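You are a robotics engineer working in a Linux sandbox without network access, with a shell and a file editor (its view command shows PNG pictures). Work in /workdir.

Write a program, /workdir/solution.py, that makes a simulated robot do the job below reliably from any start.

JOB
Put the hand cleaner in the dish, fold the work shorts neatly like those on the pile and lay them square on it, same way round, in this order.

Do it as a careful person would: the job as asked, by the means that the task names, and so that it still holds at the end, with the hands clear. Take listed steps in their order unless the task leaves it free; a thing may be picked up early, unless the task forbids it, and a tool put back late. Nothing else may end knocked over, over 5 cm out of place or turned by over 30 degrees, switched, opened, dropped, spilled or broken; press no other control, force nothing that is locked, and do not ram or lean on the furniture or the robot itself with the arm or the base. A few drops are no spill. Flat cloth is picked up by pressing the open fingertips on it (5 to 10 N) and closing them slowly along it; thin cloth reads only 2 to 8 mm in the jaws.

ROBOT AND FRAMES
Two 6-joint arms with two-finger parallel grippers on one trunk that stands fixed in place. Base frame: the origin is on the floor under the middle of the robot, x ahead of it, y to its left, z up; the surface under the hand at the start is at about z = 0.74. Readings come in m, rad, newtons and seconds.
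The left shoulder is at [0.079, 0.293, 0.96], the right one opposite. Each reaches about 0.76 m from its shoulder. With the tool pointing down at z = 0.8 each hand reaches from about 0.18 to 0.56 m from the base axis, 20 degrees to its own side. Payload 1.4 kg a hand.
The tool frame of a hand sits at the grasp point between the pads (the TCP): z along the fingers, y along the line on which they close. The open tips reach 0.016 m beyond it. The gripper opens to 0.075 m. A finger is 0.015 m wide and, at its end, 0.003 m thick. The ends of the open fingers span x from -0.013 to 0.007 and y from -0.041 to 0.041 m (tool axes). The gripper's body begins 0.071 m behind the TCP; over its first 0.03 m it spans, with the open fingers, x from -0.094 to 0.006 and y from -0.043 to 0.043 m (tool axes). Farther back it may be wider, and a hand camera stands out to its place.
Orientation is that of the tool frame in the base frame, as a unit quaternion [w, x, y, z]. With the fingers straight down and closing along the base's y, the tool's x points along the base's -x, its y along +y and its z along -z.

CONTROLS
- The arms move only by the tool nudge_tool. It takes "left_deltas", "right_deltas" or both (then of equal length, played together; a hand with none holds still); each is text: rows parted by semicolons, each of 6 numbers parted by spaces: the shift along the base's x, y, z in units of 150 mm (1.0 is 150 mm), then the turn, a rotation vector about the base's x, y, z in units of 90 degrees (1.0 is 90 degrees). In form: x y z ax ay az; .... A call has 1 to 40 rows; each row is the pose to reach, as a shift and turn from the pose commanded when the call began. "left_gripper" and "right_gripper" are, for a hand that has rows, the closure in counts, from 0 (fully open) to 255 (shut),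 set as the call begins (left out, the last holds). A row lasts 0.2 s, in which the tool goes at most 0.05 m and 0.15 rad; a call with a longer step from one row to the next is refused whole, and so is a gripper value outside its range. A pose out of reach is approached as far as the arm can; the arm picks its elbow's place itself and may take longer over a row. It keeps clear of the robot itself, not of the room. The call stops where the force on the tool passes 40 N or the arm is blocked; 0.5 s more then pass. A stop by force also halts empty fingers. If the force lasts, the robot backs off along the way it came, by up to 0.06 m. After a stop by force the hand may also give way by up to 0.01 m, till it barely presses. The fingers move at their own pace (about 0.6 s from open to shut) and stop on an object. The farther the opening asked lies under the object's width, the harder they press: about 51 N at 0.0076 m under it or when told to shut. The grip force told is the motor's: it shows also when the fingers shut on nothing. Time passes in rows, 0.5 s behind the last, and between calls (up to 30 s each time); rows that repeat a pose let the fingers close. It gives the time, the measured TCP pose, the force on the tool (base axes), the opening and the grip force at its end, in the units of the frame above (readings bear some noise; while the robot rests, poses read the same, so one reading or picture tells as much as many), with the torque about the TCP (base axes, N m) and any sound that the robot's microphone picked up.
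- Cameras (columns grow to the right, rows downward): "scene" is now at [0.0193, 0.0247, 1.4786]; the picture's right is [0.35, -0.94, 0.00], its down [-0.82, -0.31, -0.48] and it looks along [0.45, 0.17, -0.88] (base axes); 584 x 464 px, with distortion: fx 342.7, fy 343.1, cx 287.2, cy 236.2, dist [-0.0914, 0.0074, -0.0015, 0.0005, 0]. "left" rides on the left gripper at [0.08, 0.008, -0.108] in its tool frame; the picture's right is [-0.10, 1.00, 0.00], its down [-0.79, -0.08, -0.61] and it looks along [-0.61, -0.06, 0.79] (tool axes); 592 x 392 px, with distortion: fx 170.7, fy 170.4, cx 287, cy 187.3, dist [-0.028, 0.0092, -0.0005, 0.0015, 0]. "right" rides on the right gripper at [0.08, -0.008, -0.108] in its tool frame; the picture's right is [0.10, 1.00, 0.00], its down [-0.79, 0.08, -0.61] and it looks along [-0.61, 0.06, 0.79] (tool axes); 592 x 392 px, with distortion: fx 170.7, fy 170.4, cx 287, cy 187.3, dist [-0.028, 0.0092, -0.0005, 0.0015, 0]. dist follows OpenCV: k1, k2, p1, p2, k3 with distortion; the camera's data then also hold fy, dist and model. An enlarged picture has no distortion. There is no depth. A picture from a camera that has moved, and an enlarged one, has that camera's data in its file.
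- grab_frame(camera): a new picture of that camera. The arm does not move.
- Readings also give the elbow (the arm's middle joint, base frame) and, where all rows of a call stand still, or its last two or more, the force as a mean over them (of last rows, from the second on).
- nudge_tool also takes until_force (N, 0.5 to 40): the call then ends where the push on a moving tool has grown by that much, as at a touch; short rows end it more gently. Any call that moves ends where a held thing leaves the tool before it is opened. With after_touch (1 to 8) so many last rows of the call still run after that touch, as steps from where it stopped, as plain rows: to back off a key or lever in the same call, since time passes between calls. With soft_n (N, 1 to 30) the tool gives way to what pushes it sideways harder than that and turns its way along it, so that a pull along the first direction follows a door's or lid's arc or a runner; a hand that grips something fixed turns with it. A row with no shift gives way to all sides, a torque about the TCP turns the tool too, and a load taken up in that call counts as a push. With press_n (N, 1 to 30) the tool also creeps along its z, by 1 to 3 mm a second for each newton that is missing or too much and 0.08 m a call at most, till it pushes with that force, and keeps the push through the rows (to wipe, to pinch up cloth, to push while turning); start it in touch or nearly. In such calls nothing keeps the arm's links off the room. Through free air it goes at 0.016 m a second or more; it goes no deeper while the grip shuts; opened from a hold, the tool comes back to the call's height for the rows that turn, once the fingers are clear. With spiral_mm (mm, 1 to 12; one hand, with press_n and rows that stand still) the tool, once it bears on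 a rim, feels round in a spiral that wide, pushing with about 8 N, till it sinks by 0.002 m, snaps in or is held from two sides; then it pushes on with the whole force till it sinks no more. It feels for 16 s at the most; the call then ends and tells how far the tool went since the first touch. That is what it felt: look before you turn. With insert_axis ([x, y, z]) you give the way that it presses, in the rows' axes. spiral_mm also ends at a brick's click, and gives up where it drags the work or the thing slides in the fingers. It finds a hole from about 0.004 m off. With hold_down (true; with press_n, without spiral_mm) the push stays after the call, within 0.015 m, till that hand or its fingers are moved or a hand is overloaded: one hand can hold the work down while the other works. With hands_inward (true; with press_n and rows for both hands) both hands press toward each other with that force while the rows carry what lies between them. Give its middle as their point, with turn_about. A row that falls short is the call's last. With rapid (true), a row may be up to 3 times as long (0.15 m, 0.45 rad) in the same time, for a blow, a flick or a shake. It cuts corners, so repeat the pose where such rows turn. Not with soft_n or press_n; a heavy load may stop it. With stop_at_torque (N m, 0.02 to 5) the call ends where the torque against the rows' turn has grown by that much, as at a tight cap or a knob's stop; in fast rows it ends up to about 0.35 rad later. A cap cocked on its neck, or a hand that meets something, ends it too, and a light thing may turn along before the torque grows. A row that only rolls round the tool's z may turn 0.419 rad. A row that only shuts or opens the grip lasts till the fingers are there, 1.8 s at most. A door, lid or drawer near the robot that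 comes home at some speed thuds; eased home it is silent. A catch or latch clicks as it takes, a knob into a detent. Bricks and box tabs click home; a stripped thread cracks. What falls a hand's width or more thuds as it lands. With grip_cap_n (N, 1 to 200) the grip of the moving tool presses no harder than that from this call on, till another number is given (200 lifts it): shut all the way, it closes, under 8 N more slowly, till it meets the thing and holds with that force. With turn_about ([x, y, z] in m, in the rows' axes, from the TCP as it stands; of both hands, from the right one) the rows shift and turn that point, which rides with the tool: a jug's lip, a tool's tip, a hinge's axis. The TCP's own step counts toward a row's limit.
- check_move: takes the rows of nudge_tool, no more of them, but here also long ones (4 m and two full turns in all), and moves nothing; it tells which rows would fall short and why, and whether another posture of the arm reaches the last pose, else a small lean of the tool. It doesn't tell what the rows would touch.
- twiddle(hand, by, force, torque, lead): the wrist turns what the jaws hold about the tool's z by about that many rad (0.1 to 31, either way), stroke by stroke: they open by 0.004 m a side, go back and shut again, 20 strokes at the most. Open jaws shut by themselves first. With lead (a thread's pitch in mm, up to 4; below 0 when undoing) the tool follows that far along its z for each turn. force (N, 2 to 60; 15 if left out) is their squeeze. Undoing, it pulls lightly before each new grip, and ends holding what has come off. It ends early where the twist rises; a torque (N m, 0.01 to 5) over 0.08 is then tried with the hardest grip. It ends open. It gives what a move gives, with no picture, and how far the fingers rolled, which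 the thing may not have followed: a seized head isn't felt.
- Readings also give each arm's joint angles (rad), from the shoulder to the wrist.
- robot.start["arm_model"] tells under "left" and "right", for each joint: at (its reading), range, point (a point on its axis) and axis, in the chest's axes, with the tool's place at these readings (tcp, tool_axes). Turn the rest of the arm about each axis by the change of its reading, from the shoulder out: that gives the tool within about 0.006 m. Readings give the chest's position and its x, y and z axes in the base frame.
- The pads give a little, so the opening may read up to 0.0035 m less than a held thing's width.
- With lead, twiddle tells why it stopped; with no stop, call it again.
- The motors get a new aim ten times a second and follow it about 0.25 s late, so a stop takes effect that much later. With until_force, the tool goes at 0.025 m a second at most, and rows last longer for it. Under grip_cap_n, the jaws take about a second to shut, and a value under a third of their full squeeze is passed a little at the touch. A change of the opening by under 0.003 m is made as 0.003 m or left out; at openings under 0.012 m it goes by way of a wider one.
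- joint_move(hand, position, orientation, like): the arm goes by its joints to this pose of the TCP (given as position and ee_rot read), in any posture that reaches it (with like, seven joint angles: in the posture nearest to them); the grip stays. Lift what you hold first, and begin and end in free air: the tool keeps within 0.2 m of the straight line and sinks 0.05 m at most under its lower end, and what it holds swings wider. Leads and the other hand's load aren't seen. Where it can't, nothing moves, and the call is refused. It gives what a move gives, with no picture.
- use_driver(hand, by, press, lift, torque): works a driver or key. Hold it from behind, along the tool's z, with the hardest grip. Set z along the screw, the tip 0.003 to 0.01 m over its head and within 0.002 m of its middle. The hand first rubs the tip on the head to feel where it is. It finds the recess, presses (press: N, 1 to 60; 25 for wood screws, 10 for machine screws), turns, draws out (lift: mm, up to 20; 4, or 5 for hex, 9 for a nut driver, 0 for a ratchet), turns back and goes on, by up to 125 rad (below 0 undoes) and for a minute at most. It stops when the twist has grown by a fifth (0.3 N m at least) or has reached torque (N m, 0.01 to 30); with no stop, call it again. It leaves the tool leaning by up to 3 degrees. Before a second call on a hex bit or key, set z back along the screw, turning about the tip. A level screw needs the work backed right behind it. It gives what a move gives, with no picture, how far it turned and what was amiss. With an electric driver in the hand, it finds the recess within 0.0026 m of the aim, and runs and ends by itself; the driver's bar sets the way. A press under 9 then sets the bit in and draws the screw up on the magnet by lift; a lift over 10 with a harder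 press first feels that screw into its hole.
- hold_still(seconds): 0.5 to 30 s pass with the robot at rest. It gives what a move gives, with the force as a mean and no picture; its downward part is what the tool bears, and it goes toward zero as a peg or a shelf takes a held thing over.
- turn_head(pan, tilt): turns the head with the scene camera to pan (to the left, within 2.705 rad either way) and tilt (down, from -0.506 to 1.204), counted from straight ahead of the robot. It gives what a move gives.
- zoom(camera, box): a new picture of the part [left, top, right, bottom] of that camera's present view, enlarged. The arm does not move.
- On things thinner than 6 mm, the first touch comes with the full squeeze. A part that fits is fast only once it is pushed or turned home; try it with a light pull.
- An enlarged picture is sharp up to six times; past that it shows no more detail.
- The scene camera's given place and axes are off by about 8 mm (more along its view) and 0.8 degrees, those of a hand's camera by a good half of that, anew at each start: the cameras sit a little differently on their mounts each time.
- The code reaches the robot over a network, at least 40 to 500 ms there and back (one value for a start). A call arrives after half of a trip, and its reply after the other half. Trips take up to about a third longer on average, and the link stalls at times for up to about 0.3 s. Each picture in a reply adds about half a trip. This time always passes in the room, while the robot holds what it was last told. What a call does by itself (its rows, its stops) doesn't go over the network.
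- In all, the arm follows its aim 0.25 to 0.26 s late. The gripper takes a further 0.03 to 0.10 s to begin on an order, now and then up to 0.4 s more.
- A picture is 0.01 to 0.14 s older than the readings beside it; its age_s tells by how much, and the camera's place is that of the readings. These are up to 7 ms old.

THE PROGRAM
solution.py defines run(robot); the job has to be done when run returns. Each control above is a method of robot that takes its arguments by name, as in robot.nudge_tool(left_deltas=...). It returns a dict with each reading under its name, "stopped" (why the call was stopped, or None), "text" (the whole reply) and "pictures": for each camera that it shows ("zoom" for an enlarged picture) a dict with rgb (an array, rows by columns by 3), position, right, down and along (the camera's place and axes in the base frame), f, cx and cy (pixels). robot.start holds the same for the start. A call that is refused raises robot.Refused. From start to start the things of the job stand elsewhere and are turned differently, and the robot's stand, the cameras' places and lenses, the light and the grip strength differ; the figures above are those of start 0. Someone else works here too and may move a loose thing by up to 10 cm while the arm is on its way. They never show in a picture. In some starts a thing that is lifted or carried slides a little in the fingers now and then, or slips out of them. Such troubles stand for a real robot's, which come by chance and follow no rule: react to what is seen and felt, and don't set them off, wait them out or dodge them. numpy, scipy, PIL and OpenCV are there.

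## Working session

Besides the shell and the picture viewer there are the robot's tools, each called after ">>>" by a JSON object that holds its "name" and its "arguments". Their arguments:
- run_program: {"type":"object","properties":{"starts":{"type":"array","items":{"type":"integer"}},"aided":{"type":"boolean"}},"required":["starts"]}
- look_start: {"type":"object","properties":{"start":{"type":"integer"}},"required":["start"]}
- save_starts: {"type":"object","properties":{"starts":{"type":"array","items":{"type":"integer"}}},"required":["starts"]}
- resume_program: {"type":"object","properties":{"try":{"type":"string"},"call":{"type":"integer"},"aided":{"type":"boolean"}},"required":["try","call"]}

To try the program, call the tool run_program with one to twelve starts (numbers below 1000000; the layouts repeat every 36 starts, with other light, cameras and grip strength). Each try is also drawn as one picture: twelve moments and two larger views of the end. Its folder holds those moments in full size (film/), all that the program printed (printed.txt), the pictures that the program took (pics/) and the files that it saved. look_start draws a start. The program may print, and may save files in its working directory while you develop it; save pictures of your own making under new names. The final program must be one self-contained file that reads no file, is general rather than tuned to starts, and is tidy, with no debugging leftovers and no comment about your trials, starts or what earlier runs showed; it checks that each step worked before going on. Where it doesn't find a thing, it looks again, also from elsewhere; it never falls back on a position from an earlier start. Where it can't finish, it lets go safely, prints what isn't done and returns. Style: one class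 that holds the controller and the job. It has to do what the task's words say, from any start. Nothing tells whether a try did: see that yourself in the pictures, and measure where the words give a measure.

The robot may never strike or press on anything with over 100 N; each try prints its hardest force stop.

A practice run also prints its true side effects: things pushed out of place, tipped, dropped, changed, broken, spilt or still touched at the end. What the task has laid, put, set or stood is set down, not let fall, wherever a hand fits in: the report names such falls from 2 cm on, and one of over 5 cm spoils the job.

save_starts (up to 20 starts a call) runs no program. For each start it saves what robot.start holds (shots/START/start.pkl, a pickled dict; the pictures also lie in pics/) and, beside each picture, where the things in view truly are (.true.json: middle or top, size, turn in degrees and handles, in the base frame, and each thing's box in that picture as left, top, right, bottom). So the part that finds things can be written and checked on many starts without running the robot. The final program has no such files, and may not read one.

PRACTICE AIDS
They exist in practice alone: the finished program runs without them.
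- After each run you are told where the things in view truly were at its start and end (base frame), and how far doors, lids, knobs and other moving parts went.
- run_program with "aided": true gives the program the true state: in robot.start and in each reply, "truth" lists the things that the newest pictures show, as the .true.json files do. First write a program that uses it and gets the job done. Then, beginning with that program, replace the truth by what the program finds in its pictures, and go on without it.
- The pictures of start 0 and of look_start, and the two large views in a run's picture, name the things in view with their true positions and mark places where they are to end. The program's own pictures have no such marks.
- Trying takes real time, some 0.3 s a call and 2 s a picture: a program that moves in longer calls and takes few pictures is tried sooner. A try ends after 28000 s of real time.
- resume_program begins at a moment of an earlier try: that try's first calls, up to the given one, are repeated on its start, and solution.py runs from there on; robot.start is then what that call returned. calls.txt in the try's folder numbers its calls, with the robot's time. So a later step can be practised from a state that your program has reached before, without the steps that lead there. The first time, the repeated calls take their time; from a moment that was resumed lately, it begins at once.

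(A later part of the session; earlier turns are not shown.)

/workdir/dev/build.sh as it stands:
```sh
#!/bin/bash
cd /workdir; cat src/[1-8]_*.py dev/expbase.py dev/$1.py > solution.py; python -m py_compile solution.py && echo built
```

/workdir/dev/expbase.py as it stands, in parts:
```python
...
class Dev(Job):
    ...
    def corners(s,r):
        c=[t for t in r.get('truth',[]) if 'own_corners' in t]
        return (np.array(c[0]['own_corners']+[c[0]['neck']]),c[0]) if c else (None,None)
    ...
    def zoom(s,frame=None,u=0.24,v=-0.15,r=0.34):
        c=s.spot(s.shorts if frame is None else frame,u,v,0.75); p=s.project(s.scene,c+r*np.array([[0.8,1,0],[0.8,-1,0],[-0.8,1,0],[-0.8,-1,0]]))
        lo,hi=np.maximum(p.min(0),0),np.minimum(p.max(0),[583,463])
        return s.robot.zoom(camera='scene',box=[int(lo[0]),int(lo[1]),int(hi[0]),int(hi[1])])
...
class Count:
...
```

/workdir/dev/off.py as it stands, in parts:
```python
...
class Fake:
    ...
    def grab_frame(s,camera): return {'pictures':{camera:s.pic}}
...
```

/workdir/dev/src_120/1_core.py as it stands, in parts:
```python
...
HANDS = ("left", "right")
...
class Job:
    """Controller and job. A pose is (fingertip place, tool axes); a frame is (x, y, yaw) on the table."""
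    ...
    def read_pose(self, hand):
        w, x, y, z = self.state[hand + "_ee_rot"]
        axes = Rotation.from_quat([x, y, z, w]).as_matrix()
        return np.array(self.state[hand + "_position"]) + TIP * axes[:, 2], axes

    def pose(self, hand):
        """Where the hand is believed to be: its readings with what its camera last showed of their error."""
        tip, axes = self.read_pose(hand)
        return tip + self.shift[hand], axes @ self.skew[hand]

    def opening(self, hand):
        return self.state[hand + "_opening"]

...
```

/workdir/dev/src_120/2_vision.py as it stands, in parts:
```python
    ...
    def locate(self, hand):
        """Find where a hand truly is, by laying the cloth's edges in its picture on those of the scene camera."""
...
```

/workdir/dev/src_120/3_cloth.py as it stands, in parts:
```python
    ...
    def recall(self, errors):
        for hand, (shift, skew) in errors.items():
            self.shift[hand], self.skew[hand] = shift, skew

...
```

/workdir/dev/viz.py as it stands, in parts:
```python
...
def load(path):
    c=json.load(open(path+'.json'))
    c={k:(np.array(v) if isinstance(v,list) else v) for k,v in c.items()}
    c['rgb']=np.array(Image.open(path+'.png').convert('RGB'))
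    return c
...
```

View /workdir/pics/a.png

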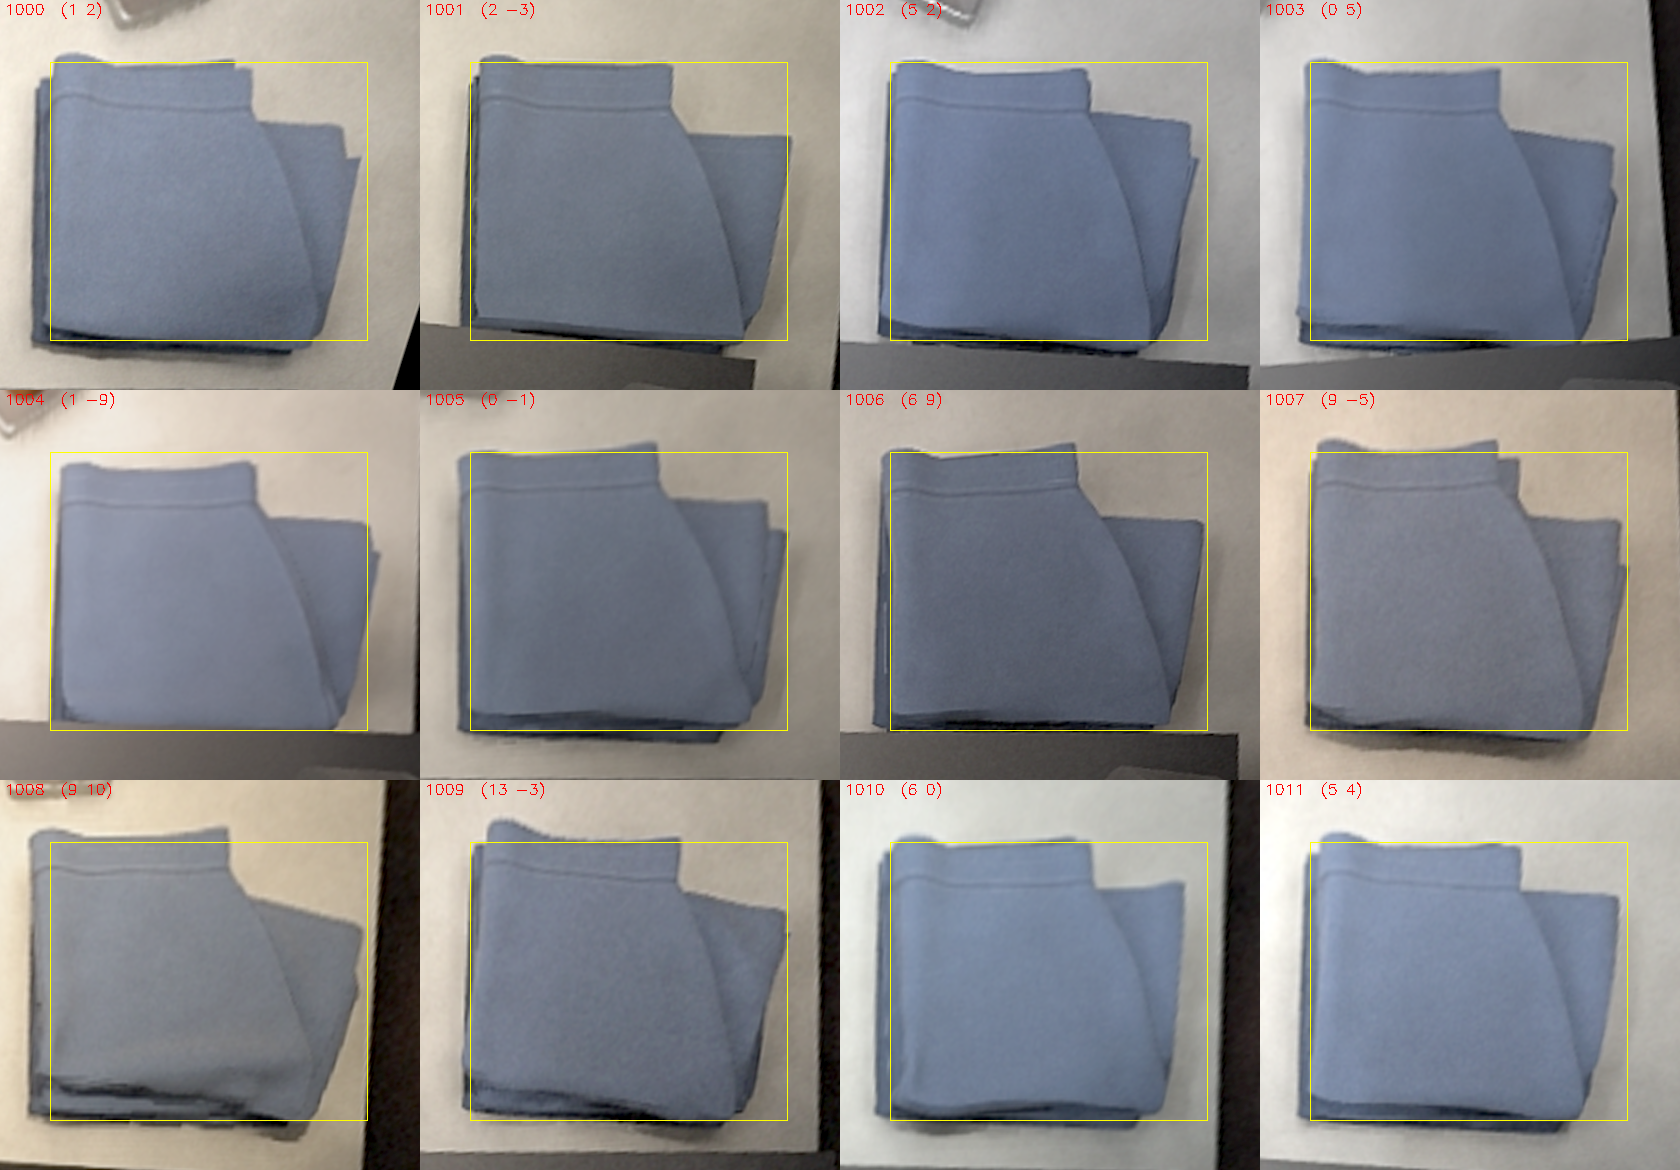

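```bash
cd /workdir/dev; grep -n "SKEW" src_111/*.py; python - <<'EOF'
import glob,re,json
rows=[]
for d in sorted(glob.glob('/workdir/runs/1[01]*_start*')):
    try: t=open(d+'/printed.txt').read()
    except: continue
    m=re.search(r'RESULT (.*)',t)
    if not m: continue
    st=int(d.split('start')[1]); U=json.load(open('/workdir/shots/%d/pics/000_scene.true.json'%(st%36)))['things']; c=[u for u in U if 'own_corners' in u][0]
    sk=re.search(r'FOLD_SKEW = ([\d.]+)',open(d+'/solution.py').read()); dr=re.search(r'drawn ([-\d ]+)',t); pn=re.findall(r'pinch ([\d. ]+)',t)
    rows.append((c['centre'][1],c['centre'][0],d.split('/')[-1],sk and sk.group(1),m.group(1),dr and dr.group(1),pn[-1] if pn else ''))
for r in sorted(rows): print('%.2f %.2f'%r[:2],*r[2:])
EOF
```

```text
src_111/1_core.py:34:FOLD_SKEW = 0.0055              # the left hand pinches so much nearer to the waist, the right one to the hem
src_111/3_cloth.py:207:                       for u, v in ((FOLD_SKEW, left), (-FOLD_SKEW, right)))
0.14 0.47 107_start64 0.0055 hems 188 -313 / 192 -325 waists 261 -181 / 275 -189 neck 269 5 top 0.799 m 201 dif 136 32 -39 -43 8.5 8.5
0.19 0.42 101_start43 0.004 hems 185 -310 / 179 -323 waists 260 -184 / 276 -185 neck 270 7 top 0.801 m 194 dif 138 22 -43 -50 9.4 7.8
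0.19 0.42 101_start51 0.004 hems 218 -304 / 236 -305 waists 276 -194 / 285 -188 neck 276 -2 top 0.798 m 218 dif 117 22 -47 -55 8.7 9.0
0.19 0.42 101_start65 0.004 hems 179 -302 / 187 -303 waists 260 -187 / 276 -190 neck 273 2 top 0.801 m 198 dif 113 27 -43 -45 8.5 8.8
0.19 0.42 116_start79 0.0055 hems 162 -332 / 191 -322 waists 270 -172 / 275 -176 neck 262 17 top 0.802 m 200 dif 146 23 -45 -54 8.0 8.4
0.19 0.47 107_start59 0.0055 hems 183 -309 / 204 -303 waists 272 -172 / 276 -168 neck 259 20 top 0.797 m 207 dif 136 29 -31 -38 7.0 7.9
0.19 0.47 107_start62 0.0055 hems 164 -317 / 197 -301 waists 273 -172 / 281 -174 neck 270 17 top 0.797 m 200 dif 127 28 -35 -42 6.7 8.4
0.19 0.47 112_start59 0.0055 hems 175 -317 / 192 -312 waists 263 -180 / 267 -177 neck 256 10 top 0.798 m 205 dif 134 None 
0.19 0.47 113_start62 0.0055 hems 170 -319 / 204 -304 waists 275 -172 / 285 -173 neck 271 16 top 0.799 m 202 dif 130 None 
0.19 0.52 107_start61 0.0055 hems 204 -309 / 239 -283 waists 274 -171 / 282 -157 neck 256 24 top 0.796 m 221 dif 126 26 -32 -48 9.0 5.1
0.19 0.52 114_start61 0.0055 hems 187 -319 / 224 -297 waists 266 -187 / 275 -174 neck 263 9 top 0.795 m 217 dif 124 None 
0.24 0.42 107_start66 0.0055 hems 183 -318 / 206 -307 waists 273 -181 / 273 -188 neck 273 7 top 0.799 m 209 dif 119 28 -45 -54 8.4 7.3
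0.24 0.47 101_start44 0.004 hems 186 -306 / 205 -314 waists 268 -167 / 284 -186 neck 276 13 top 0.8 m 203 dif 129 26 -36 -56 7.3 7.0
0.24 0.47 107_start63 0.0055 hems 178 -303 / 195 -309 waists 250 -192 / 271 -186 neck 262 -1 top 0.8 m 205 dif 123 36 -26 -25 11.0 7.4
0.24 0.47 116_start74 0.0055 hems 188 -303 / 211 -314 waists 263 -200 / 283 -186 neck 267 -6 top 0.801 m 206 dif 128 41 -31 -40 7.0 6.3
0.24 0.47 116_start75 0.0055 hems 192 -301 / 197 -313 waists 261 -185 / 274 -179 neck 261 7 top 0.799 m 204 dif 134 39 -35 -46 7.1 9.2
0.24 0.47 116_start78 0.0055 hems 193 -320 / 207 -320 waists 272 -181 / 283 -181 neck 271 9 top 0.799 m 204 dif 139 33 -41 -53 8.3 9.0
0.24 0.52 107_start60 0.0055 hems 201 -319 / 214 -312 waists 272 -191 / 283 -174 neck 270 5 top 0.8 m 208 dif 139 35 -36 -40 7.1 9.2
0.24 0.52 116_start71 0.0055 hems 199 -317 / 207 -312 waists 274 -183 / 278 -187 neck 271 6 top 0.799 m 207 dif 125 38 -32 -48 7.0 8.3
0.25 0.46 116_start77 0.0055 hems 173 -308 / 184 -320 waists 267 -180 / 268 -191 neck 262 5 top 0.802 m 200 dif 129 28 -38 -52 7.8 8.2
0.29 0.42 116_start68 0.0055 hems 209 -305 / 232 -306 waists 269 -174 / 278 -191 neck 263 6 top 0.804 m 219 dif 114 8 -44 -65 7.5 7.1
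0.29 0.47 101_start37 0.004 hems 202 -297 / 210 -300 waists 263 -193 / 268 -188 neck 278 -1 top 0.797 m 214 dif 112 25 -39 -48 8.5 8.8
0.29 0.47 101_start45 0.004 hems 170 -282 / 212 -311 waists 265 -175 / 279 -204 neck 262 -6 top 0.801 m 209 dif 108 31 -32 -41 7.0 8.7
0.29 0.43 101_start58 0.004 hems 208 -289 / 243 -281 waists 275 -188 / 288 -179 neck 273 5 top 0.801 m 220 dif 103 21 -39 -58 9.0 7.8
0.29 0.43 107_start58 0.0055 hems 186 -304 / 210 -299 waists 268 -179 / 274 -174 neck 258 12 top 0.801 m 211 dif 124 24 -41 -54 8.0 9.9
0.30 0.46 116_start69 0.0055 hems 192 -311 / 203 -316 waists 268 -181 / 267 -201 neck 272 -4 top 0.796 m 210 dif 115 36 -40 -47 7.4 7.4
0.31 0.44 116_start70 0.0055 hems 163 -315 / 206 -308 waists 267 -189 / 282 -187 neck 261 1 top 0.802 m 204 dif 121 45 -27 -46 8.0 8.0
0.34 0.50 116_start72 0.0055 hems 176 -317 / 204 -300 waists 271 -188 / 283 -171 neck 274 5 top 0.803 m 203 dif 129 37 -30 -43 8.7 8.1
0.34 0.42 107_start67 0.0055 hems 134 -294 / 163 -304 waists 263 -187 / 271 -190 neck 278 2 top 0.799 m 188 dif 114 30 -37 -52 7.0 6.7
0.34 0.43 101_start49 0.004 hems 190 -278 / 214 -299 waists 264 -185 / 273 -216 neck 280 -18 top 0.801 m 213 dif 83 36 -32 -48 8.3 8.3
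0.34 0.43 107_start49 0.0055 hems 188 -275 / 203 -289 waists 260 -189 / 265 -186 neck 267 2 top 0.8 m 212 dif 103 29 -41 -61 7.0 7.8
0.34 0.43 115_start49 0.0055 hems 188 -280 / 203 -296 waists 264 -200 / 268 -196 neck 277 -9 top 0.801 m 210 dif 100 None 
0.35 0.52 116_start76 0.0055 hems 199 -308 / 209 -317 waists 275 -187 / 283 -189 neck 271 3 top 0.805 m 205 dif 129 35 -23 -47 7.1 6.6
```

```bash
cd /workdir/dev; for i in 19 20 21 22 23 24 25 26 27 28 29 30 31 32; do echo "== e$i: $(grep -m1 '"""' e$i.py | cut -c1-150) [$(grep -o 'def [a-z_]*' e$i.py | cut -c5- | tr '\n' ' ')]"; done; cat f1.py; grep -l HANG ../runs/*/printed.txt | sed 's/.*runs.//; s/_start.*//' | uniq -c | tr '\n' ' '; cat ../runs/116_start7[45]/printed.txt; ls ../runs/116_start74/*.stamp; cat ../runs/116_start74/calls.txt | sed -n '76,110p' | cut -c1-110
```

```text
== e19:  [pinch run ]
== e20:  [probe span take_fold find_waistband square_up stack_shorts run ]
== e21:  [probe span take_fold find_waistband square_up stack_shorts run ]
== e22:  [shot stay run ]
== e23:  [span save run ]
== e24:  [pinch save run ]
== e25:  [probe span take_fold save stack_shorts run ]
== e26:  [send take_fold save smooth_fold run ]
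== e27:  [save pinch stay go run ]
== e28:  [save gap pinch go run ]
== e29:  [save move find_jar take_jar run ]
== e30:  [save tr go run ]
== e31:  [save go run ]
== e32:  [run ]
def run(robot):
    Dev(Count(robot)).run()
      8 062       1 079       1 080       1 081       1 082       1 083       1 084       1 085       1 086       1 087       1 088       1 089 layout 2 jar True; [jar 29] pinch 3.2; rim 205 rim 188
 HALF hem 4 14 waist -3 1 top 0.769; crease -2; [half 58] pinch 7.0 6.3; drawn 41 -31 -40; [held 72] [draped 83] over 28 9 a0 at 63 -35 56 -257; over 11 5 a-1 at 46 -34 37 -255; over 0 -3 a0 at 36 -32 28 -253; [square 97] RESULT hems 188 -303 / 211 -314 waists 263 -200 / 283 -186 neck 267 -6 top 0.801 m 206 dif 128
Done.
layout 19 jar True; [jar 30] pinch 3.4; rim 205 rim 188
 HALF hem 0 10 waist -4 4 top 0.766; crease -2; [half 61] pinch 7.1 9.2; drawn 39 -35 -46; [held 75] [draped 86] over 10 12 a3 at 62 -37 59 -257; over 7 6 a-1 at 56 -34 47 -254; over -2 2 a-1 at 48 -33 41 -254; [square 98] RESULT hems 192 -301 / 197 -313 waists 261 -185 / 274 -179 neck 261 7 top 0.799 m 204 dif 134
Done.
../runs/116_start74/draped.stamp
../runs/116_start74/half.stamp
../runs/116_start74/held.stamp
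../runs/116_start74/jar.stamp
../runs/116_start74/square.stamp
76 117.2 s nudge_tool
77 118.6 s nudge_tool
78 119.4 s nudge_tool
79 120.6 s nudge_tool
80 122.1 s nudge_tool
81 123.5 s nudge_tool
82 125.1 s nudge_tool
83 126.5 s nudge_tool
84 126.6 s check_move
85 128.3 s nudge_tool
86 128.4 s check_move
87 128.5 s grab_frame
88 128.6 s check_move
89 129.6 s nudge_tool
90 129.7 s check_move
91 129.8 s grab_frame
92 130.0 s check_move
93 130.8 s nudge_tool
94 130.9 s check_move
95 131.7 s nudge_tool
96 131.8 s check_move
97 131.8 s grab_frame
98 132.8 s nudge_tool
99 134.2 s nudge_tool
100 135.8 s nudge_tool
101 136.8 s nudge_tool
102 138.3 s nudge_tool
103 139.1 s nudge_tool
104 140.7 s nudge_tool
105 142.1 s nudge_tool
106 143.5 s nudge_tool
107 146.1 s nudge_tool
108 149.5 s nudge_tool
109 149.6 s grab_frame
110 149.8 s zoom
```

```bash
cd /workdir/dev; cat e23.py e25.py e27.py e28.py | cut -c1-260; head -50 ../runs/062_start*/printed.txt | grep -v '^$' | cut -c1-250 | head -40
```

```text
VARIANTS=[0.216,0.224]
TAG='e23a'
class E(Dev):
    def span(s,*a):
        s.nspan+=1
        if s.nspan==3:
            P,t=s.corners(s.robot.zoom(camera='scene',box=[100,100,583,440]))
            if P is not None:
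                T=np.array([s.pose(h)[0] for h in HANDS]); e=T[0]-T[1]; d=np.linalg.norm(e); e/=d; Q=P-T[1]; al=Q@e
                print('\n HANG dr',_I(np.linalg.norm(Q-al[:,None]*e,axis=1)),'dif %d,%d'%((al[2]-al[0])*1000,(al[2]-al[1])*1000),end=';')
        return Job.span(s,*a)
    def save(s,name): pass
def run(robot):
    global FOLD_AT
    s=resumed(robot,E); FOLD_AT=VARIANTS[s.variant(TAG+str(s.layout))%len(VARIANTS)]; print(FOLD_AT,end='')
    s.stack_shorts()

VARIANTS=[dict(),dict(fixed=0.006)]
TAG='e25a'
class E(Dev):
    def probe(s,tag):
        P,t=s.corners(s.robot.zoom(camera='scene',box=[100,100,583,440]))
        T=np.array([s.pose(h)[0] for h in HANDS]); e=T[0]-T[1]; d=np.linalg.norm(e); e/=d
        if P is not None: print('\n %s ap%d pull%d,%d hem'%(tag,d*1000,-e@s.state['left_ft_force'],e@s.state['right_ft_force']),_I(s.local(s.pf,P[1])),_I(P[1,2]),'waist',_I(s.local(s.pf,P[2])),_I(P[2,2]),'neck',_I(s.local(s.pf,P[4])),_I(P[4,2]),end='')
    def span(s,frame,z,lean,pitches):
        s.nspan+=1
        if s.nspan in (7,9,10,12): s.probe('s%d'%s.nspan)
        g=Job.span(s,frame,z,lean,pitches)
        if 'fixed' in s.V:
            apart=s.grips["left"][1]-s.grips["right"][1]-s.V['fixed']
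            g['right']=(s.spot(frame,0,s.grips['left'][1]-apart,z),g['right'][1])
        return g
    def take_fold(s):
        s.nspan=0; return True
    def save(s,n): pass
    def stack_shorts(s):
        s.V=VARIANTS[s.variant(TAG+str(s.layout))%len(VARIANTS)]; print(s.V,end='')
        Dev.stack_shorts(s)
def run(robot):
    resumed(robot,E).stack_shorts()

VARIANTS=[dict(b=0.006),dict(b=0.011),dict(b=0.016)]
TAG='e27a'
class E(Dev):
    def save(s,n): pass
    def pinch(s,goals,*a,**k):
        s.robot.zoom(camera='left',box=[200,100,380,240]); Dev.pinch(s,goals,*a,**k); print(' off',_I(s.grips['left']-s.local(s.shorts,goals['left'][0])),'now',_I(s.local(s.shorts,s.pose('left')[0])-s.local(s.shorts,goals['left'][0])),end=';')
    def stay(s,hands,rows,opening=None,**k):
        Dev.stay(s,hands,rows,opening,**k)
        if 'press_n' in k: s.robot.zoom(camera='left',box=[200,100,380,240])
    def go(s):
        global BESIDE
        s.V=VARIANTS[s.variant(TAG+str(s.layout))%len(VARIANTS)]; print(s.V,end=''); BESIDE=s.V['b']
        s.halve_shorts(); print()
def run(robot):
    resumed(robot,E).go()

VARIANTS=[dict(b=0.003),dict(b=0.005)]
TAG='e28a'
class E(Dev):
    def save(s,n): pass
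    def gap(s,view):
        u,v=np.moveaxis(s.local(s.shorts,GRID),-1,0)
        box=(np.abs(u-FLIP_AT-0.01)<0.02)&(np.abs(v-0.06)<0.06)
        return 0.12*np.mean(s.top_view(view,view['tint'],CLOTH_TOP)[box]<0.17)
    def pinch(s,goals,*a,**k):
        g0=s.gap(s.scene); Dev.pinch(s,goals,*a,**k); g1=s.gap(s.look()); t=s.pose('left')[0]; v=s.local(s.shorts,t)[1]
        print(' gap',_I([g0,g1]),'hand',_I([v,t[2]]),'flap',_I(s.half_width(FLIP_AT)-v+g1-g0),end=';')
    def go(s):
        global BESIDE
        s.V=VARIANTS[s.variant(TAG)%len(VARIANTS)]; print(s.layout,s.V,end=''); BESIDE=s.V['b']
        s.survey(); f=s.shorts.copy(); s.halve_shorts(); print(' slid',_I(s.local(f,s.spot(s.shorts,0.45,0,0))-[0.45,0]))
def run(robot):
    E(Count(robot)).go()
==> ../runs/062_start12/printed.txt <==
layout 12 jar True; [jar 25] new11; pinch 8.1; rims None u88; rims None u72;
 HALF hem 8 19 waist -8 22 top 0.766 slid -14 -5 1.5 seen yaw err -1.2; crease 11; [half 55] new268; pinch 10.1 6.1; grips 211 -29 210 -247; [held 65]
 HANG drop 191 193 249 227 244 along -36 -61 37 62 211 apart 219; [draped 76] band 303 -18 at 61 -43 59 -264; band 278 -7 at 33 -33 35 -253; band 272 -1 at 26 -31 29 -252; [square 92] RESULT hems 197 -289 / 211 -306 waists 264 -172 / 282 -203 neck 27
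Done.
==> ../runs/062_start17/printed.txt <==
layout 17 jar True; [jar 26] new2; pinch 2.5; rims 7 -192 u90; rims -7 -196 u76;
 HALF hem 39 73 waist 4 1 top 0.771 slid -5 -2 1.0 seen yaw err -0.2; crease -2; [half 56] new0; pinch 6.9 8.5; grips 225 -39 226 -253; [held 66]
 HANG drop 181 203 238 221 222 along -38 -35 51 40 201 apart 208; [draped 77] band 297 2 at 58 -43 59 -258; band 279 6 at 40 -38 32 -253; band 271 2 at 30 -37 21 -253; [square 96] RESULT hems 185 -303 / 228 -275 waists 266 -189 / 274 -175 neck 261 3 
Done.
==> ../runs/062_start20/printed.txt <==
layout 20 jar True; [jar 27] new0; pinch 3.7; rims 21 -192 u90; rims 2 -191 u62; rims 1 -191 u61;
 HALF hem 0 14 waist -6 8 top 0.769 slid -8 -3 1.2 seen yaw err -1.3; crease 0; [half 60] new0; pinch 10.0 7.5; grips 205 -45 201 -262; [held 68]
 HANG drop 159 153 234 212 241 along -69 -94 10 25 158 apart 187; [draped 79] band 302 -24 at 59 -43 56 -225; !95 lB; [square 95] RESULT hems 142 -319 / 164 -328 waists 267 -178 / 287 -195 neck 280 2 top 0.821
Done.
==> ../runs/062_start21/printed.txt <==
layout 21 jar True; [jar 28] new0; pinch 3.9; rims 8 -190 u90; rims 1 -190 u80;
 HALF hem 8 -5 waist 3 7 top 0.767 slid -5 0 1.2 seen yaw err -0.9; crease 2; [half 58] new0; pinch 8.7 7.3; grips 216 -41 210 -261; [held 66]
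 HANG drop 194 222 246 231 226 along -15 3 85 95 237 apart 226; [draped 77] band 291 11 at 58 -41 59 -265; band 276 7 at 43 -39 33 -261; [square 90] RESULT hems 198 -287 / 235 -269 waists 273 -180 / 281 -181 neck 270 8 top 0.803
Done.
==> ../runs/062_start24/printed.txt <==
layout 24 jar True; [jar 28] new24; pinch 3.6; rims 7 -193 u87; rims -2 -193 u75;
 HALF hem 4 1 waist 0 9 top 0.767 slid -3 -1 0.9 seen yaw err -0.3; crease 4; [half 60] new1; pinch 8.8 9.2; grips 216 -37 214 -260; [held 71]
 HANG drop 161 152 245 222 220 along -47 -67 74 69 224 apart 206; [draped 82] band 284 3 at 59 -41 55 -253; band 278 5 at 48 -40 47 -252; band 275 7 at 41 -38 40 -250; [square 96] RESULT hems 164 -313 / 180 -336 waists 273 -184 / 288 -174 neck 265 9 
Done.
==> ../runs/062_start26/printed.txt <==
layout 26 jar True; [jar 26] new46; pinch 2.8; rims 7 -189 u87; rims 2 -192 u82;
 HALF hem 38 82 waist 3 13 top 0.774 slid -11 -4 1.4 seen yaw err -1.5; crease -1; [half 57] new0; pinch 7.3 7.6; grips 214 -51 210 -267; [held 66]
 HANG drop 161 175 234 226 239 along -15 -70 30 35 205 apart 200; [draped 77] band 297 -11 at 59 -41 57 -236; band 276 3 at 37 -33 32 -229; [square 90] RESULT hems 127 -273 / 207 -309 waists 272 -176 / 275 -193 neck 272 5 top 0.804
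Done.
==> ../runs/062_start3/printed.txt <==
layout 3 jar True; [jar 27] new30; pinch 0.0; new29; pinch 2.1; rims 30 -193 u91; rims 12 -194 u61; rims 0 -193 u40;
 HALF hem -28 74 waist -31 9 top 0.771 slid -10 0 1.1 seen yaw err -0.4; crease 20; [half 86] new7; pinch 5.9 3.4; pinch 9.8; grips 186 -13 185 -228; [held 103]
 HANG drop 179 189 247 181 250 along -11 -73 -10 4 146 apart 208; [draped 114] band 308 -60 at 59 -40 57 -255; band 295 -61 at 33 -37 32 -254; band 278 -65 at 12 -40 11 -257; [square 132] RESULT hems 167 -266 / 196 -327 waists 214 -239 / 267 -249 nec
Done.
==> ../runs/062_start5/printed.txt <==
layout 5 jar True; [jar 26] new0; pinch 3.9; rims 5 -192 u88; rims 6 -192 u80; rims -4 -192 u67;
 HALF hem 0 4 waist -4 4 top 0.767 slid -4 0 0.9 seen yaw err -0.1; crease 3; [half 57] new0; pinch 8.4 9.6; grips 212 -28 211 -246; [held 66]
 HANG drop 184 181 247 225 233 along -45 -64 51 51 203 apart 214; [draped 77] band 285 -4 at 58 -41 56 -263; band 275 -4 at 46 -35 39 -255; [square 94] RESULT hems 191 -310 / 201 -318 waists 268 -192 / 285 -191 neck 274 -2 top 0.801
Done.
```

```bash
cd /workdir/dev; cat > e34.py <<'EOF'

class E(Dev):
    """whole job; logs the second pinch in detail"""
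    def log(s,k,v):
        s.L=getattr(s,'L',[])+[(k,v)]; _pk.dump(s.L,open('log.pk','wb'))
    def hands(s): return {h:dict(pose=s.pose(h),read=s.read_pose(h),f=np.array(s.state[h+'_ft_force']),op=s.opening(h),shift=s.shift[h],skew=s.skew[h]) for h in HANDS}
    def send(s,*a,**k):
        Dev.send(s,*a,**k)
        if getattr(s,'rec',0): s.log('send',(s.hands(),k))
    def halved(s):
        Dev.halved(s); s.log('half',dict(lower=s.lower,before=s.before,shorts=s.shorts,crease=s.crease,tf=s.tf,pf=s.pf,pile=s.pile,head=s.head_error))
    def pinch(s,goals,*a,**k):
        if len(goals)==2:
            s.log('goals',goals); keep={h:(s.shift[h],s.skew[h]) for h in HANDS}
            s.log('loc',{h:(Job.locate(s,h),s.shift[h],s.skew[h],keep[h]) for h in HANDS}); s.recall(keep); s.rec=1
        Dev.pinch(s,goals,*a,**k); s.rec=0
    def stay(s,hands,rows,opening=None,**k):
        Dev.stay(s,hands,rows,opening,**k)
        if getattr(s,'rec',0) and opening is None:
            s.log('pressed',s.corners(s.zoom(u=0.21,r=0.2))[0])
            for h in HANDS: s.robot.grab_frame(camera=h)
    def span(s,*a):
        s.nspan+=1
        if s.nspan in (1,3):
            P,t=s.corners(s.robot.zoom(camera='scene',box=[100,100,583,440])); s.log('hang%d'%s.nspan,(P,s.hands()))
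        return Job.span(s,*a)
    def result(s):
        Dev.result(s); P,t=s.corners(s.robot.grab_frame(camera='scene')); s.log('result',(P,t))
def run(robot):
    E(Count(robot)).run()
EOF
./build.sh e34
```

```text
built
```

>>> {"name": "run_program", "arguments": {"starts": [1008,1010,1003,1005,80,81,82,83,84,85,86,87], "aided": true}}

```text
start 1008: the program ran to its end; ended at 154 s after 126 calls; force stops 0; side effects: none; picture: runs/122_start1008/film.png
truly, at the start (base frame, m): hand cleaner middle [0.409, -0.25, 0.798], turned -87.0 degrees; dish top [0.661, -0.146, 0.744], turned -82.0 degrees; blue work shorts middle [0.5, 0.342, 0.743], its own corners (two of the hem, then the upper outer ends) [[0.238, 0.639, 0.746], [0.288, 0.007, 0.746], [0.756, 0.163, 0.747], [0.725, 0.554, 0.751]], the middle of its top edge [0.741, 0.361, 0.742], 100% lying open; folded blue shorts middle [0.416, -0.293, 0.764], turned -86.0 degrees; folded blue shorts middle [0.397, -0.294, 0.748], turned -88.0 degrees; dish middle [0.661, -0.146, 0.75], turned -82.0 degrees
truly, at the end (base frame, m): hand cleaner middle [0.66, -0.145, 0.77], turned -76.0 degrees; dish top [0.661, -0.146, 0.744], turned -82.0 degrees; blue work shorts middle [0.405, -0.276, 0.781], its own corners (two of the hem, then the upper outer ends) [[0.456, -0.45, 0.761], [0.479, -0.46, 0.773], [0.555, -0.324, 0.774], [0.545, -0.322, 0.791]], the middle of its top edge [0.538, -0.132, 0.789], 31% lying open; folded blue shorts middle [0.416, -0.293, 0.764], turned -86.0 degrees
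layout 0 jar True; [jar 30] pinch 4.5; rim None rim None
 HALF hem 24 93 waist -2 1 top 0.766; crease 0; [half 62] pinch 9.7 7.9; drawn 36 -25 -48; [held 79] [draped 92] over 22 -10 a-12 at 59 -36 53 -244; over 11 -10 a-8 at 51 -35 50 -243; over 2 -10 a-5 at 45 -33 49 -242; over 2 -9 a-5 at 45 -33 49 -242; over 2 -10 a-5 at 45 -33 49 -242; [square 110] RESULT hems 168 -317 / 190 -329 waists 266 -196 / 275 -199 neck 272 -6 top 0.805 m 200 dif 130
Done.

start 1010: the program ran to its end; ended at 163 s after 126 calls; force stops 0; side effects: none; picture: runs/122_start1010/film.png
truly, at the start (base frame, m): hand cleaner middle [0.371, -0.301, 0.798], turned -89.0 degrees; dish top [0.72, -0.162, 0.744], turned -78.0 degrees; blue work shorts middle [0.468, 0.24, 0.743], its own corners (two of the hem, then the upper outer ends) [[0.214, 0.544, 0.746], [0.247, -0.089, 0.746], [0.72, 0.054, 0.747], [0.699, 0.447, 0.751]], the middle of its top edge [0.71, 0.252, 0.742], 100% lying open; folded blue shorts middle [0.376, -0.344, 0.764], turned -88.0 degrees; folded blue shorts middle [0.356, -0.347, 0.748], turned -90.0 degrees
truly, at the end (base frame, m): hand cleaner middle [0.721, -0.162, 0.77], turned -55.0 degrees; dish top [0.72, -0.162, 0.744], turned -78.0 degrees; blue work shorts middle [0.347, -0.325, 0.781], its own corners (two of the hem, then the upper outer ends) [[0.418, -0.5, 0.773], [0.438, -0.488, 0.776], [0.491, -0.381, 0.775], [0.486, -0.391, 0.789]], the middle of its top edge [0.49, -0.197, 0.791], 31% lying open; folded blue shorts middle [0.376, -0.344, 0.764], turned -88.0 degrees; folded blue shorts middle [0.356, -0.347, 0.748], turned -90.0 degrees
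layout 2 jar True; [jar 30] pinch 4.2; rim 204 rim 191
 HALF hem 4 -9 waist 2 0 top 0.765; crease 6; [half 59] pinch 7.7 7.7; drawn 23 -42 -50; [held 75] [draped 88] over 7 20 a16 at 61 -34 55 -262; over -1 -2 a10 at 50 -31 30 -259; over 4 -23 a-6 at 45 -31 10 -257; over -4 -22 a-1 at 34 -32 4 -258; [square 112] RESULT hems 176 -315 / 196 -304 waists 247 -209 / 253 -199 neck 258 -15 top 0.803 m 214 dif 105
Done.

start 1003: the program ran to its end; ended at 151 s after 113 calls; force stops 0; side effects: none; picture: runs/122_start1003/film.png
truly, at the start (base frame, m): hand cleaner middle [0.325, -0.235, 0.798], turned -95.0 degrees; dish top [0.62, -0.064, 0.744], turned -123.0 degrees; blue work shorts middle [0.421, 0.344, 0.743], its own corners (two of the hem, then the upper outer ends) [[0.155, 0.637, 0.746], [0.214, 0.006, 0.746], [0.68, 0.169, 0.747], [0.643, 0.56, 0.751]], the middle of its top edge [0.662, 0.366, 0.742], 100% lying open; folded blue shorts middle [0.326, -0.278, 0.764], turned -94.0 degrees; folded blue shorts middle [0.305, -0.274, 0.748], turned -97.0 degrees; dish middle [0.62, -0.064, 0.75], turned -123.0 degrees
truly, at the end (base frame, m): hand cleaner middle [0.618, -0.071, 0.77], turned -44.0 degrees; dish top [0.62, -0.064, 0.744], turned -123.0 degrees; blue work shorts middle [0.318, -0.252, 0.781], its own corners (two of the hem, then the upper outer ends) [[0.304, -0.408, 0.773], [0.357, -0.439, 0.774], [0.467, -0.316, 0.771], [0.457, -0.319, 0.792]], the middle of its top edge [0.477, -0.128, 0.788], 31% lying open
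layout 31 jar True; [jar 29] pinch 3.2; rim None rim None
 HALF hem 17 -11 waist 7 10 top 0.766; crease 5; [half 58] pinch 8.4 7.1; drawn 35 -34 -63; [held 76] [draped 89] over 28 13 a-1 at 63 -38 59 -229; over 8 -3 a1 at 43 -35 38 -227; [square 99] RESULT hems 126 -289 / 181 -316 waists 273 -190 / 282 -186 neck 279 2 top 0.805 m 192 dif 130
Done.

start 1005: the program ran to its end; ended at 145 s after 116 calls; force stops 0; side effects: none; picture: runs/122_start1005/film.png
truly, at the start (base frame, m): hand cleaner middle [0.365, -0.256, 0.798], turned -90.0 degrees; dish top [0.639, -0.134, 0.744], turned -94.0 degrees; blue work shorts middle [0.458, 0.296, 0.743], its own corners (two of the hem, then the upper outer ends) [[0.195, 0.592, 0.746], [0.247, -0.04, 0.746], [0.715, 0.118, 0.747], [0.682, 0.509, 0.751]], the middle of its top edge [0.699, 0.315, 0.742], 100% lying open; folded blue shorts middle [0.37, -0.3, 0.764], turned -89.0 degrees; folded blue shorts middle [0.35, -0.303, 0.748], turned -91.0 degrees
truly, at the end (base frame, m): hand cleaner middle [0.637, -0.131, 0.77], turned -56.0 degrees; dish top [0.639, -0.134, 0.744], turned -94.0 degrees; blue work shorts middle [0.359, -0.28, 0.781], its own corners (two of the hem, then the upper outer ends) [[0.43, -0.461, 0.768], [0.438, -0.461, 0.778], [0.508, -0.328, 0.774], [0.5, -0.323, 0.795]], the middle of its top edge [0.491, -0.135, 0.786], 31% lying open; folded blue shorts middle [0.37, -0.3, 0.764], turned -89.0 degrees
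layout 1 jar True; [jar 26] pinch 5.9; rim 206 rim 190
 HALF hem 5 -7 waist 1 3 top 0.766; crease 3; [half 57] pinch 8.4 8.6; drawn 34 -37 -44; [held 73] [draped 86] over 47 7 a-16 at 62 -38 55 -258; over 15 0 a-10 at 35 -36 34 -256; over 0 -6 a-4 at 23 -37 30 -256; [square 102] RESULT hems 207 -332 / 215 -332 waists 277 -194 / 285 -199 neck 268 -6 top 0.798 m 208 dif 133
Done.

start 80: the program ran to its end; ended at 183 s after 130 calls; force stops 0; side effects: none; picture: runs/122_start80/film.png
truly, at the start (base frame, m): hand cleaner middle [0.371, -0.239, 0.798], turned -90.0 degrees; dish top [0.637, -0.09, 0.744], turned -113.0 degrees; blue work shorts middle [0.468, 0.24, 0.743], its own corners (two of the hem, then the upper outer ends) [[0.214, 0.544, 0.746], [0.247, -0.089, 0.746], [0.72, 0.054, 0.747], [0.699, 0.447, 0.751]], the middle of its top edge [0.71, 0.252, 0.742], 100% lying open; folded blue shorts middle [0.375, -0.283, 0.764], turned -89.0 degrees; folded blue shorts middle [0.355, -0.286, 0.748], turned -92.0 degrees; dish middle [0.637, -0.09, 0.75], turned -113.0 degrees
truly, at the end (base frame, m): hand cleaner middle [0.64, -0.095, 0.77], turned -35.0 degrees; dish top [0.637, -0.09, 0.744], turned -113.0 degrees; blue work shorts middle [0.363, -0.247, 0.781], its own corners (two of the hem, then the upper outer ends) [[0.414, -0.423, 0.773], [0.433, -0.434, 0.786], [0.511, -0.312, 0.776], [0.493, -0.303, 0.791]], the middle of its top edge [0.509, -0.116, 0.786], 32% lying open; folded blue shorts middle [0.375, -0.283, 0.764], turned -89.0 degrees; folded blue shorts middle [0.355, -0.286, 0.748], turned -92.0 degrees
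layout 8 jar True; [jar 38] pinch 3.1; rim 212 rim 193
 HALF hem 3 12 waist -7 12 top 0.765; crease 0; [half 70] pinch 9.6 6.7; drawn 28 -38 -51; [held 86] [draped 99] over 23 15 a5 at 64 -37 55 -256; over 6 -1 a4 at 44 -36 28 -254; over 2 -7 a2 at 41 -35 20 -253; [square 115] !117 lR; RESULT hems 176 -299 / 194 -310 waists 257 -180 / 274 -189 neck 276 7 top 0.798 m 202 dif 121
Done.

start 81: the program ran to its end; ended at 172 s after 126 calls; force stops 0; side effects: none; picture: runs/122_start81/film.png
truly, at the start (base frame, m): hand cleaner middle [0.378, -0.232, 0.798], turned -94.0 degrees; dish top [0.697, -0.051, 0.744], turned -79.0 degrees; blue work shorts middle [0.468, 0.29, 0.743], its own corners (two of the hem, then the upper outer ends) [[0.214, 0.594, 0.746], [0.247, -0.039, 0.746], [0.72, 0.104, 0.747], [0.699, 0.497, 0.751]], the middle of its top edge [0.71, 0.302, 0.742], 100% lying open; folded blue shorts middle [0.378, -0.276, 0.764], turned -93.0 degrees; folded blue shorts middle [0.358, -0.273, 0.748], turned -96.0 degrees
truly, at the end (base frame, m): hand cleaner middle [0.698, -0.054, 0.77], turned -66.0 degrees; dish top [0.697, -0.051, 0.744], turned -79.0 degrees; blue work shorts middle [0.365, -0.251, 0.781], its own corners (two of the hem, then the upper outer ends) [[0.417, -0.444, 0.768], [0.428, -0.437, 0.779], [0.514, -0.302, 0.775], [0.504, -0.313, 0.789]], the middle of its top edge [0.514, -0.119, 0.791], 32% lying open; folded blue shorts middle [0.378, -0.276, 0.764], turned -93.0 degrees
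layout 9 jar True; [jar 30] pinch 3.3; rim None rim 190
 HALF hem 8 -12 waist -1 -4 top 0.765; crease 3; [half 62] pinch 7.9 9.1; drawn 41 -37 -60; [held 81] [draped 94] over 6 16 a3 at 59 -36 54 -258; over -9 4 a5 at 47 -34 38 -258; over -9 -5 a0 at 45 -34 30 -258; [square 112] RESULT hems 187 -324 / 197 -316 waists 267 -188 / 276 -177 neck 267 6 top 0.801 m 203 dif 139
Done.

start 82: the program ran to its end; ended at 179 s after 114 calls; force stops 0; side effects: none; picture: runs/122_start82/film.png
truly, at the start (base frame, m): hand cleaner middle [0.42, -0.219, 0.798], turned -90.0 degrees; dish top [0.686, -0.098, 0.744], turned -111.0 degrees; blue work shorts middle [0.514, 0.341, 0.743], its own corners (two of the hem, then the upper outer ends) [[0.253, 0.639, 0.746], [0.301, 0.006, 0.746], [0.77, 0.161, 0.747], [0.74, 0.553, 0.751]], the middle of its top edge [0.755, 0.359, 0.742], 100% lying open; folded blue shorts middle [0.423, -0.263, 0.764], turned -89.0 degrees; folded blue shorts middle [0.404, -0.266, 0.748], turned -92.0 degrees
truly, at the end (base frame, m): hand cleaner middle [0.69, -0.098, 0.77], turned -80.0 degrees; dish top [0.686, -0.098, 0.744], turned -111.0 degrees; blue work shorts middle [0.413, -0.236, 0.781], its own corners (two of the hem, then the upper outer ends) [[0.44, -0.407, 0.773], [0.478, -0.432, 0.769], [0.569, -0.29, 0.775], [0.558, -0.257, 0.792]], the middle of its top edge [0.546, -0.092, 0.777], 32% lying open
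layout 10 jar True; [jar 28] pinch 4.0; rim None rim None
 HALF hem 25 14 waist -2 24 top 0.772; crease 6; [half 61] pinch 7.3 9.2; drawn 46 -30 -58; [held 77] [draped 90] over 0 22 a-2 at 60 -36 55 -247; over -12 14 a1 at 48 -35 45 -245; [square 100] RESULT hems 153 -302 / 191 -328 waists 274 -154 / 285 -188 neck 265 11 top 0.802 m 196 dif 140
Done.

start 83: the program ran to its end; ended at 161 s after 113 calls; force stops 0; side effects: none; picture: runs/122_start83/film.png
truly, at the start (base frame, m): hand cleaner middle [0.426, -0.227, 0.798], turned -89.0 degrees; dish top [0.699, -0.101, 0.744], turned -59.0 degrees; blue work shorts middle [0.518, 0.24, 0.743], its own corners (two of the hem, then the upper outer ends) [[0.264, 0.544, 0.746], [0.297, -0.089, 0.746], [0.77, 0.054, 0.747], [0.749, 0.446, 0.751]], the middle of its top edge [0.76, 0.252, 0.742], 100% lying open; folded blue shorts middle [0.43, -0.271, 0.764], turned -88.0 degrees; folded blue shorts middle [0.411, -0.273, 0.748], turned -91.0 degrees
truly, at the end (base frame, m): hand cleaner middle [0.699, -0.098, 0.77], turned -83.0 degrees; dish top [0.699, -0.101, 0.744], turned -59.0 degrees; blue work shorts middle [0.418, -0.252, 0.781], its own corners (two of the hem, then the upper outer ends) [[0.453, -0.435, 0.758], [0.499, -0.433, 0.768], [0.569, -0.303, 0.775], [0.57, -0.287, 0.791]], the middle of its top edge [0.557, -0.105, 0.78], 32% lying open; folded blue shorts middle [0.43, -0.271, 0.764], turned -88.0 degrees
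layout 11 jar True; [jar 32] pinch 3.3; rim 179
 HALF hem 28 -12 waist 14 29 top 0.766; crease 3; [half 60] pinch 8.4 7.7; drawn 36 -36 -39; [held 76] [draped 89] over 23 17 a-8 at 61 -36 52 -253; over -1 7 a-3 at 39 -35 36 -252; [square 99] RESULT hems 156 -323 / 202 -322 waists 278 -179 / 277 -195 neck 272 3 top 0.797 m 205 dif 127
Done.

start 84: the program ran to its end; ended at 184 s after 117 calls; force stops 0; side effects: none; picture: runs/122_start84/film.png
truly, at the start (base frame, m): hand cleaner middle [0.377, -0.214, 0.798], turned -88.0 degrees; dish top [0.677, -0.19, 0.744], turned -127.0 degrees; blue work shorts middle [0.494, 0.339, 0.743], its own corners (two of the hem, then the upper outer ends) [[0.239, 0.642, 0.747], [0.275, 0.009, 0.747], [0.747, 0.155, 0.747], [0.724, 0.547, 0.751]], the middle of its top edge [0.736, 0.353, 0.742], 100% lying open; folded blue shorts middle [0.382, -0.257, 0.764], turned -87.0 degrees; folded blue shorts middle [0.363, -0.259, 0.748], turned -90.0 degrees; dish middle [0.677, -0.19, 0.75], turned -127.0 degrees
truly, at the end (base frame, m): hand cleaner middle [0.678, -0.193, 0.77], turned -75.0 degrees; dish top [0.677, -0.19, 0.744], turned -127.0 degrees; blue work shorts middle [0.374, -0.231, 0.781], its own corners (two of the hem, then the upper outer ends) [[0.451, -0.395, 0.772], [0.472, -0.404, 0.782], [0.519, -0.294, 0.776], [0.515, -0.278, 0.791]], the middle of its top edge [0.509, -0.096, 0.779], 30% lying open; folded blue shorts middle [0.382, -0.257, 0.764], turned -87.0 degrees
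layout 12 jar True; [jar 29] pinch 3.6; rim None rim None
 HALF hem 5 24 waist -1 18 top 0.765; crease 3; [half 61] pinch 7.9 8.3; drawn 33 -38 -66; [held 78] [draped 91] over 14 8 a0 at 61 -37 55 -260; over 1 -4 a1 at 49 -34 42 -258; [square 101] !104 lB; !105 lB; RESULT hems 201 -299 / 221 -310 waists 271 -186 / 274 -202 neck 274 -4 top 0.799 m 216 dif 107
Done.

start 85: the program ran to its end; ended at 143 s after 112 calls; force stops 0; side effects: none; picture: runs/122_start85/film.png
truly, at the start (base frame, m): hand cleaner middle [0.322, -0.238, 0.798], turned -92.0 degrees; dish top [0.591, -0.059, 0.744], turned -109.0 degrees; blue work shorts middle [0.427, 0.344, 0.743], its own corners (two of the hem, then the upper outer ends) [[0.161, 0.638, 0.746], [0.22, 0.006, 0.746], [0.686, 0.168, 0.747], [0.649, 0.56, 0.751]], the middle of its top edge [0.668, 0.366, 0.742], 100% lying open; folded blue shorts middle [0.325, -0.282, 0.764], turned -91.0 degrees; folded blue shorts middle [0.305, -0.282, 0.748], turned -94.0 degrees; dish middle [0.591, -0.059, 0.75], turned -109.0 degrees
truly, at the end (base frame, m): hand cleaner middle [0.598, -0.062, 0.77], turned -38.0 degrees; dish top [0.591, -0.059, 0.744], turned -109.0 degrees; blue work shorts middle [0.315, -0.255, 0.781], its own corners (two of the hem, then the upper outer ends) [[0.359, -0.435, 0.773], [0.384, -0.431, 0.775], [0.458, -0.32, 0.774], [0.454, -0.318, 0.795]], the middle of its top edge [0.462, -0.129, 0.787], 30% lying open; folded blue shorts middle [0.325, -0.282, 0.764], turned -91.0 degrees
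layout 13 jar True; [jar 29] pinch 7.8; rim None rim None
 HALF hem 8 0 waist 3 9 top 0.766; crease 1; [half 58] pinch 8.2 6.5; drawn 31 -41 -57; [held 75] [draped 88] over 20 17 a3 at 62 -37 59 -261; over 5 -4 a-1 at 44 -34 35 -258; [square 98] RESULT hems 176 -310 / 201 -306 waists 269 -192 / 273 -194 neck 273 -3 top 0.807 m 206 dif 112
Done.

start 86: the program ran to its end; ended at 187 s after 122 calls; force stops 0; side effects: none; picture: runs/122_start86/film.png
truly, at the start (base frame, m): hand cleaner middle [0.362, -0.232, 0.798], turned -88.0 degrees; dish top [0.601, -0.198, 0.744], turned -88.0 degrees; blue work shorts middle [0.468, 0.24, 0.743], its own corners (two of the hem, then the upper outer ends) [[0.214, 0.544, 0.746], [0.247, -0.089, 0.746], [0.72, 0.054, 0.747], [0.699, 0.447, 0.751]], the middle of its top edge [0.71, 0.252, 0.742], 100% lying open; folded blue shorts middle [0.368, -0.275, 0.764], turned -86.0 degrees; folded blue shorts middle [0.349, -0.277, 0.748], turned -89.0 degrees; dish middle [0.601, -0.198, 0.75], turned -88.0 degrees
truly, at the end (base frame, m): hand cleaner middle [0.599, -0.201, 0.77], turned -59.0 degrees; dish top [0.601, -0.198, 0.744], turned -88.0 degrees; blue work shorts middle [0.343, -0.249, 0.781], its own corners (two of the hem, then the upper outer ends) [[0.422, -0.405, 0.773], [0.432, -0.418, 0.773], [0.504, -0.304, 0.776], [0.473, -0.319, 0.784]], the middle of its top edge [0.491, -0.127, 0.794], 32% lying open; folded blue shorts middle [0.368, -0.275, 0.764], turned -86.0 degrees
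layout 14 jar True; [jar 27] pinch 3.7; rim 212 rim 199 rim 192
 HALF hem -21 26 waist -18 -7 top 0.766; crease 7; [half 61] pinch 9.3 8.4; drawn 12 -34 -58; [held 77] [draped 90] over 42 4 a2 at 61 -37 54 -254; over 18 7 a8 at 43 -33 31 -253; over -1 -9 a2 at 29 -36 12 -254; [square 106] RESULT hems 184 -291 / 193 -305 waists 241 -209 / 273 -196 neck 272 -19 top 0.798 m 203 dif 109
Done.

start 87: the program ran to its end; ended at 146 s after 125 calls; force stops 0; side effects: none; picture: runs/122_start87/film.png
truly, at the start (base frame, m): hand cleaner middle [0.321, -0.339, 0.798], turned -92.0 degrees; dish top [0.6, -0.253, 0.744], turned -65.0 degrees; blue work shorts middle [0.418, 0.19, 0.743], its own corners (two of the hem, then the upper outer ends) [[0.164, 0.494, 0.746], [0.197, -0.139, 0.746], [0.67, 0.004, 0.747], [0.649, 0.397, 0.751]], the middle of its top edge [0.66, 0.202, 0.742], 100% lying open; folded blue shorts middle [0.323, -0.383, 0.764], turned -91.0 degrees; folded blue shorts middle [0.303, -0.383, 0.748], turned -94.0 degrees; dish middle [0.6, -0.253, 0.75], turned -65.0 degrees
truly, at the end (base frame, m): hand cleaner middle [0.6, -0.249, 0.77], turned -68.0 degrees; dish top [0.6, -0.253, 0.744], turned -65.0 degrees; blue work shorts middle [0.299, -0.362, 0.781], its own corners (two of the hem, then the upper outer ends) [[0.357, -0.546, 0.77], [0.381, -0.538, 0.776], [0.442, -0.423, 0.775], [0.439, -0.423, 0.792]], the middle of its top edge [0.445, -0.23, 0.787], 31% lying open; folded blue shorts middle [0.323, -0.383, 0.764], turned -91.0 degrees
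layout 15 jar True; [jar 35] pinch 3.4; rim 202 rim 187
 HALF hem 7 -5 waist 2 3 top 0.765; crease 0; [half 65] pinch 8.1 8.8; drawn 24 -48 -58; [held 80] [draped 93] over 12 17 a8 at 60 -36 54 -252; over -13 -6 a8 at 44 -34 30 -252; over -11 -15 a5 at 40 -35 18 -254; [square 111] RESULT hems 176 -320 / 200 -312 waists 256 -196 / 259 -196 neck 258 -3 top 0.799 m 213 dif 116
Done.
```

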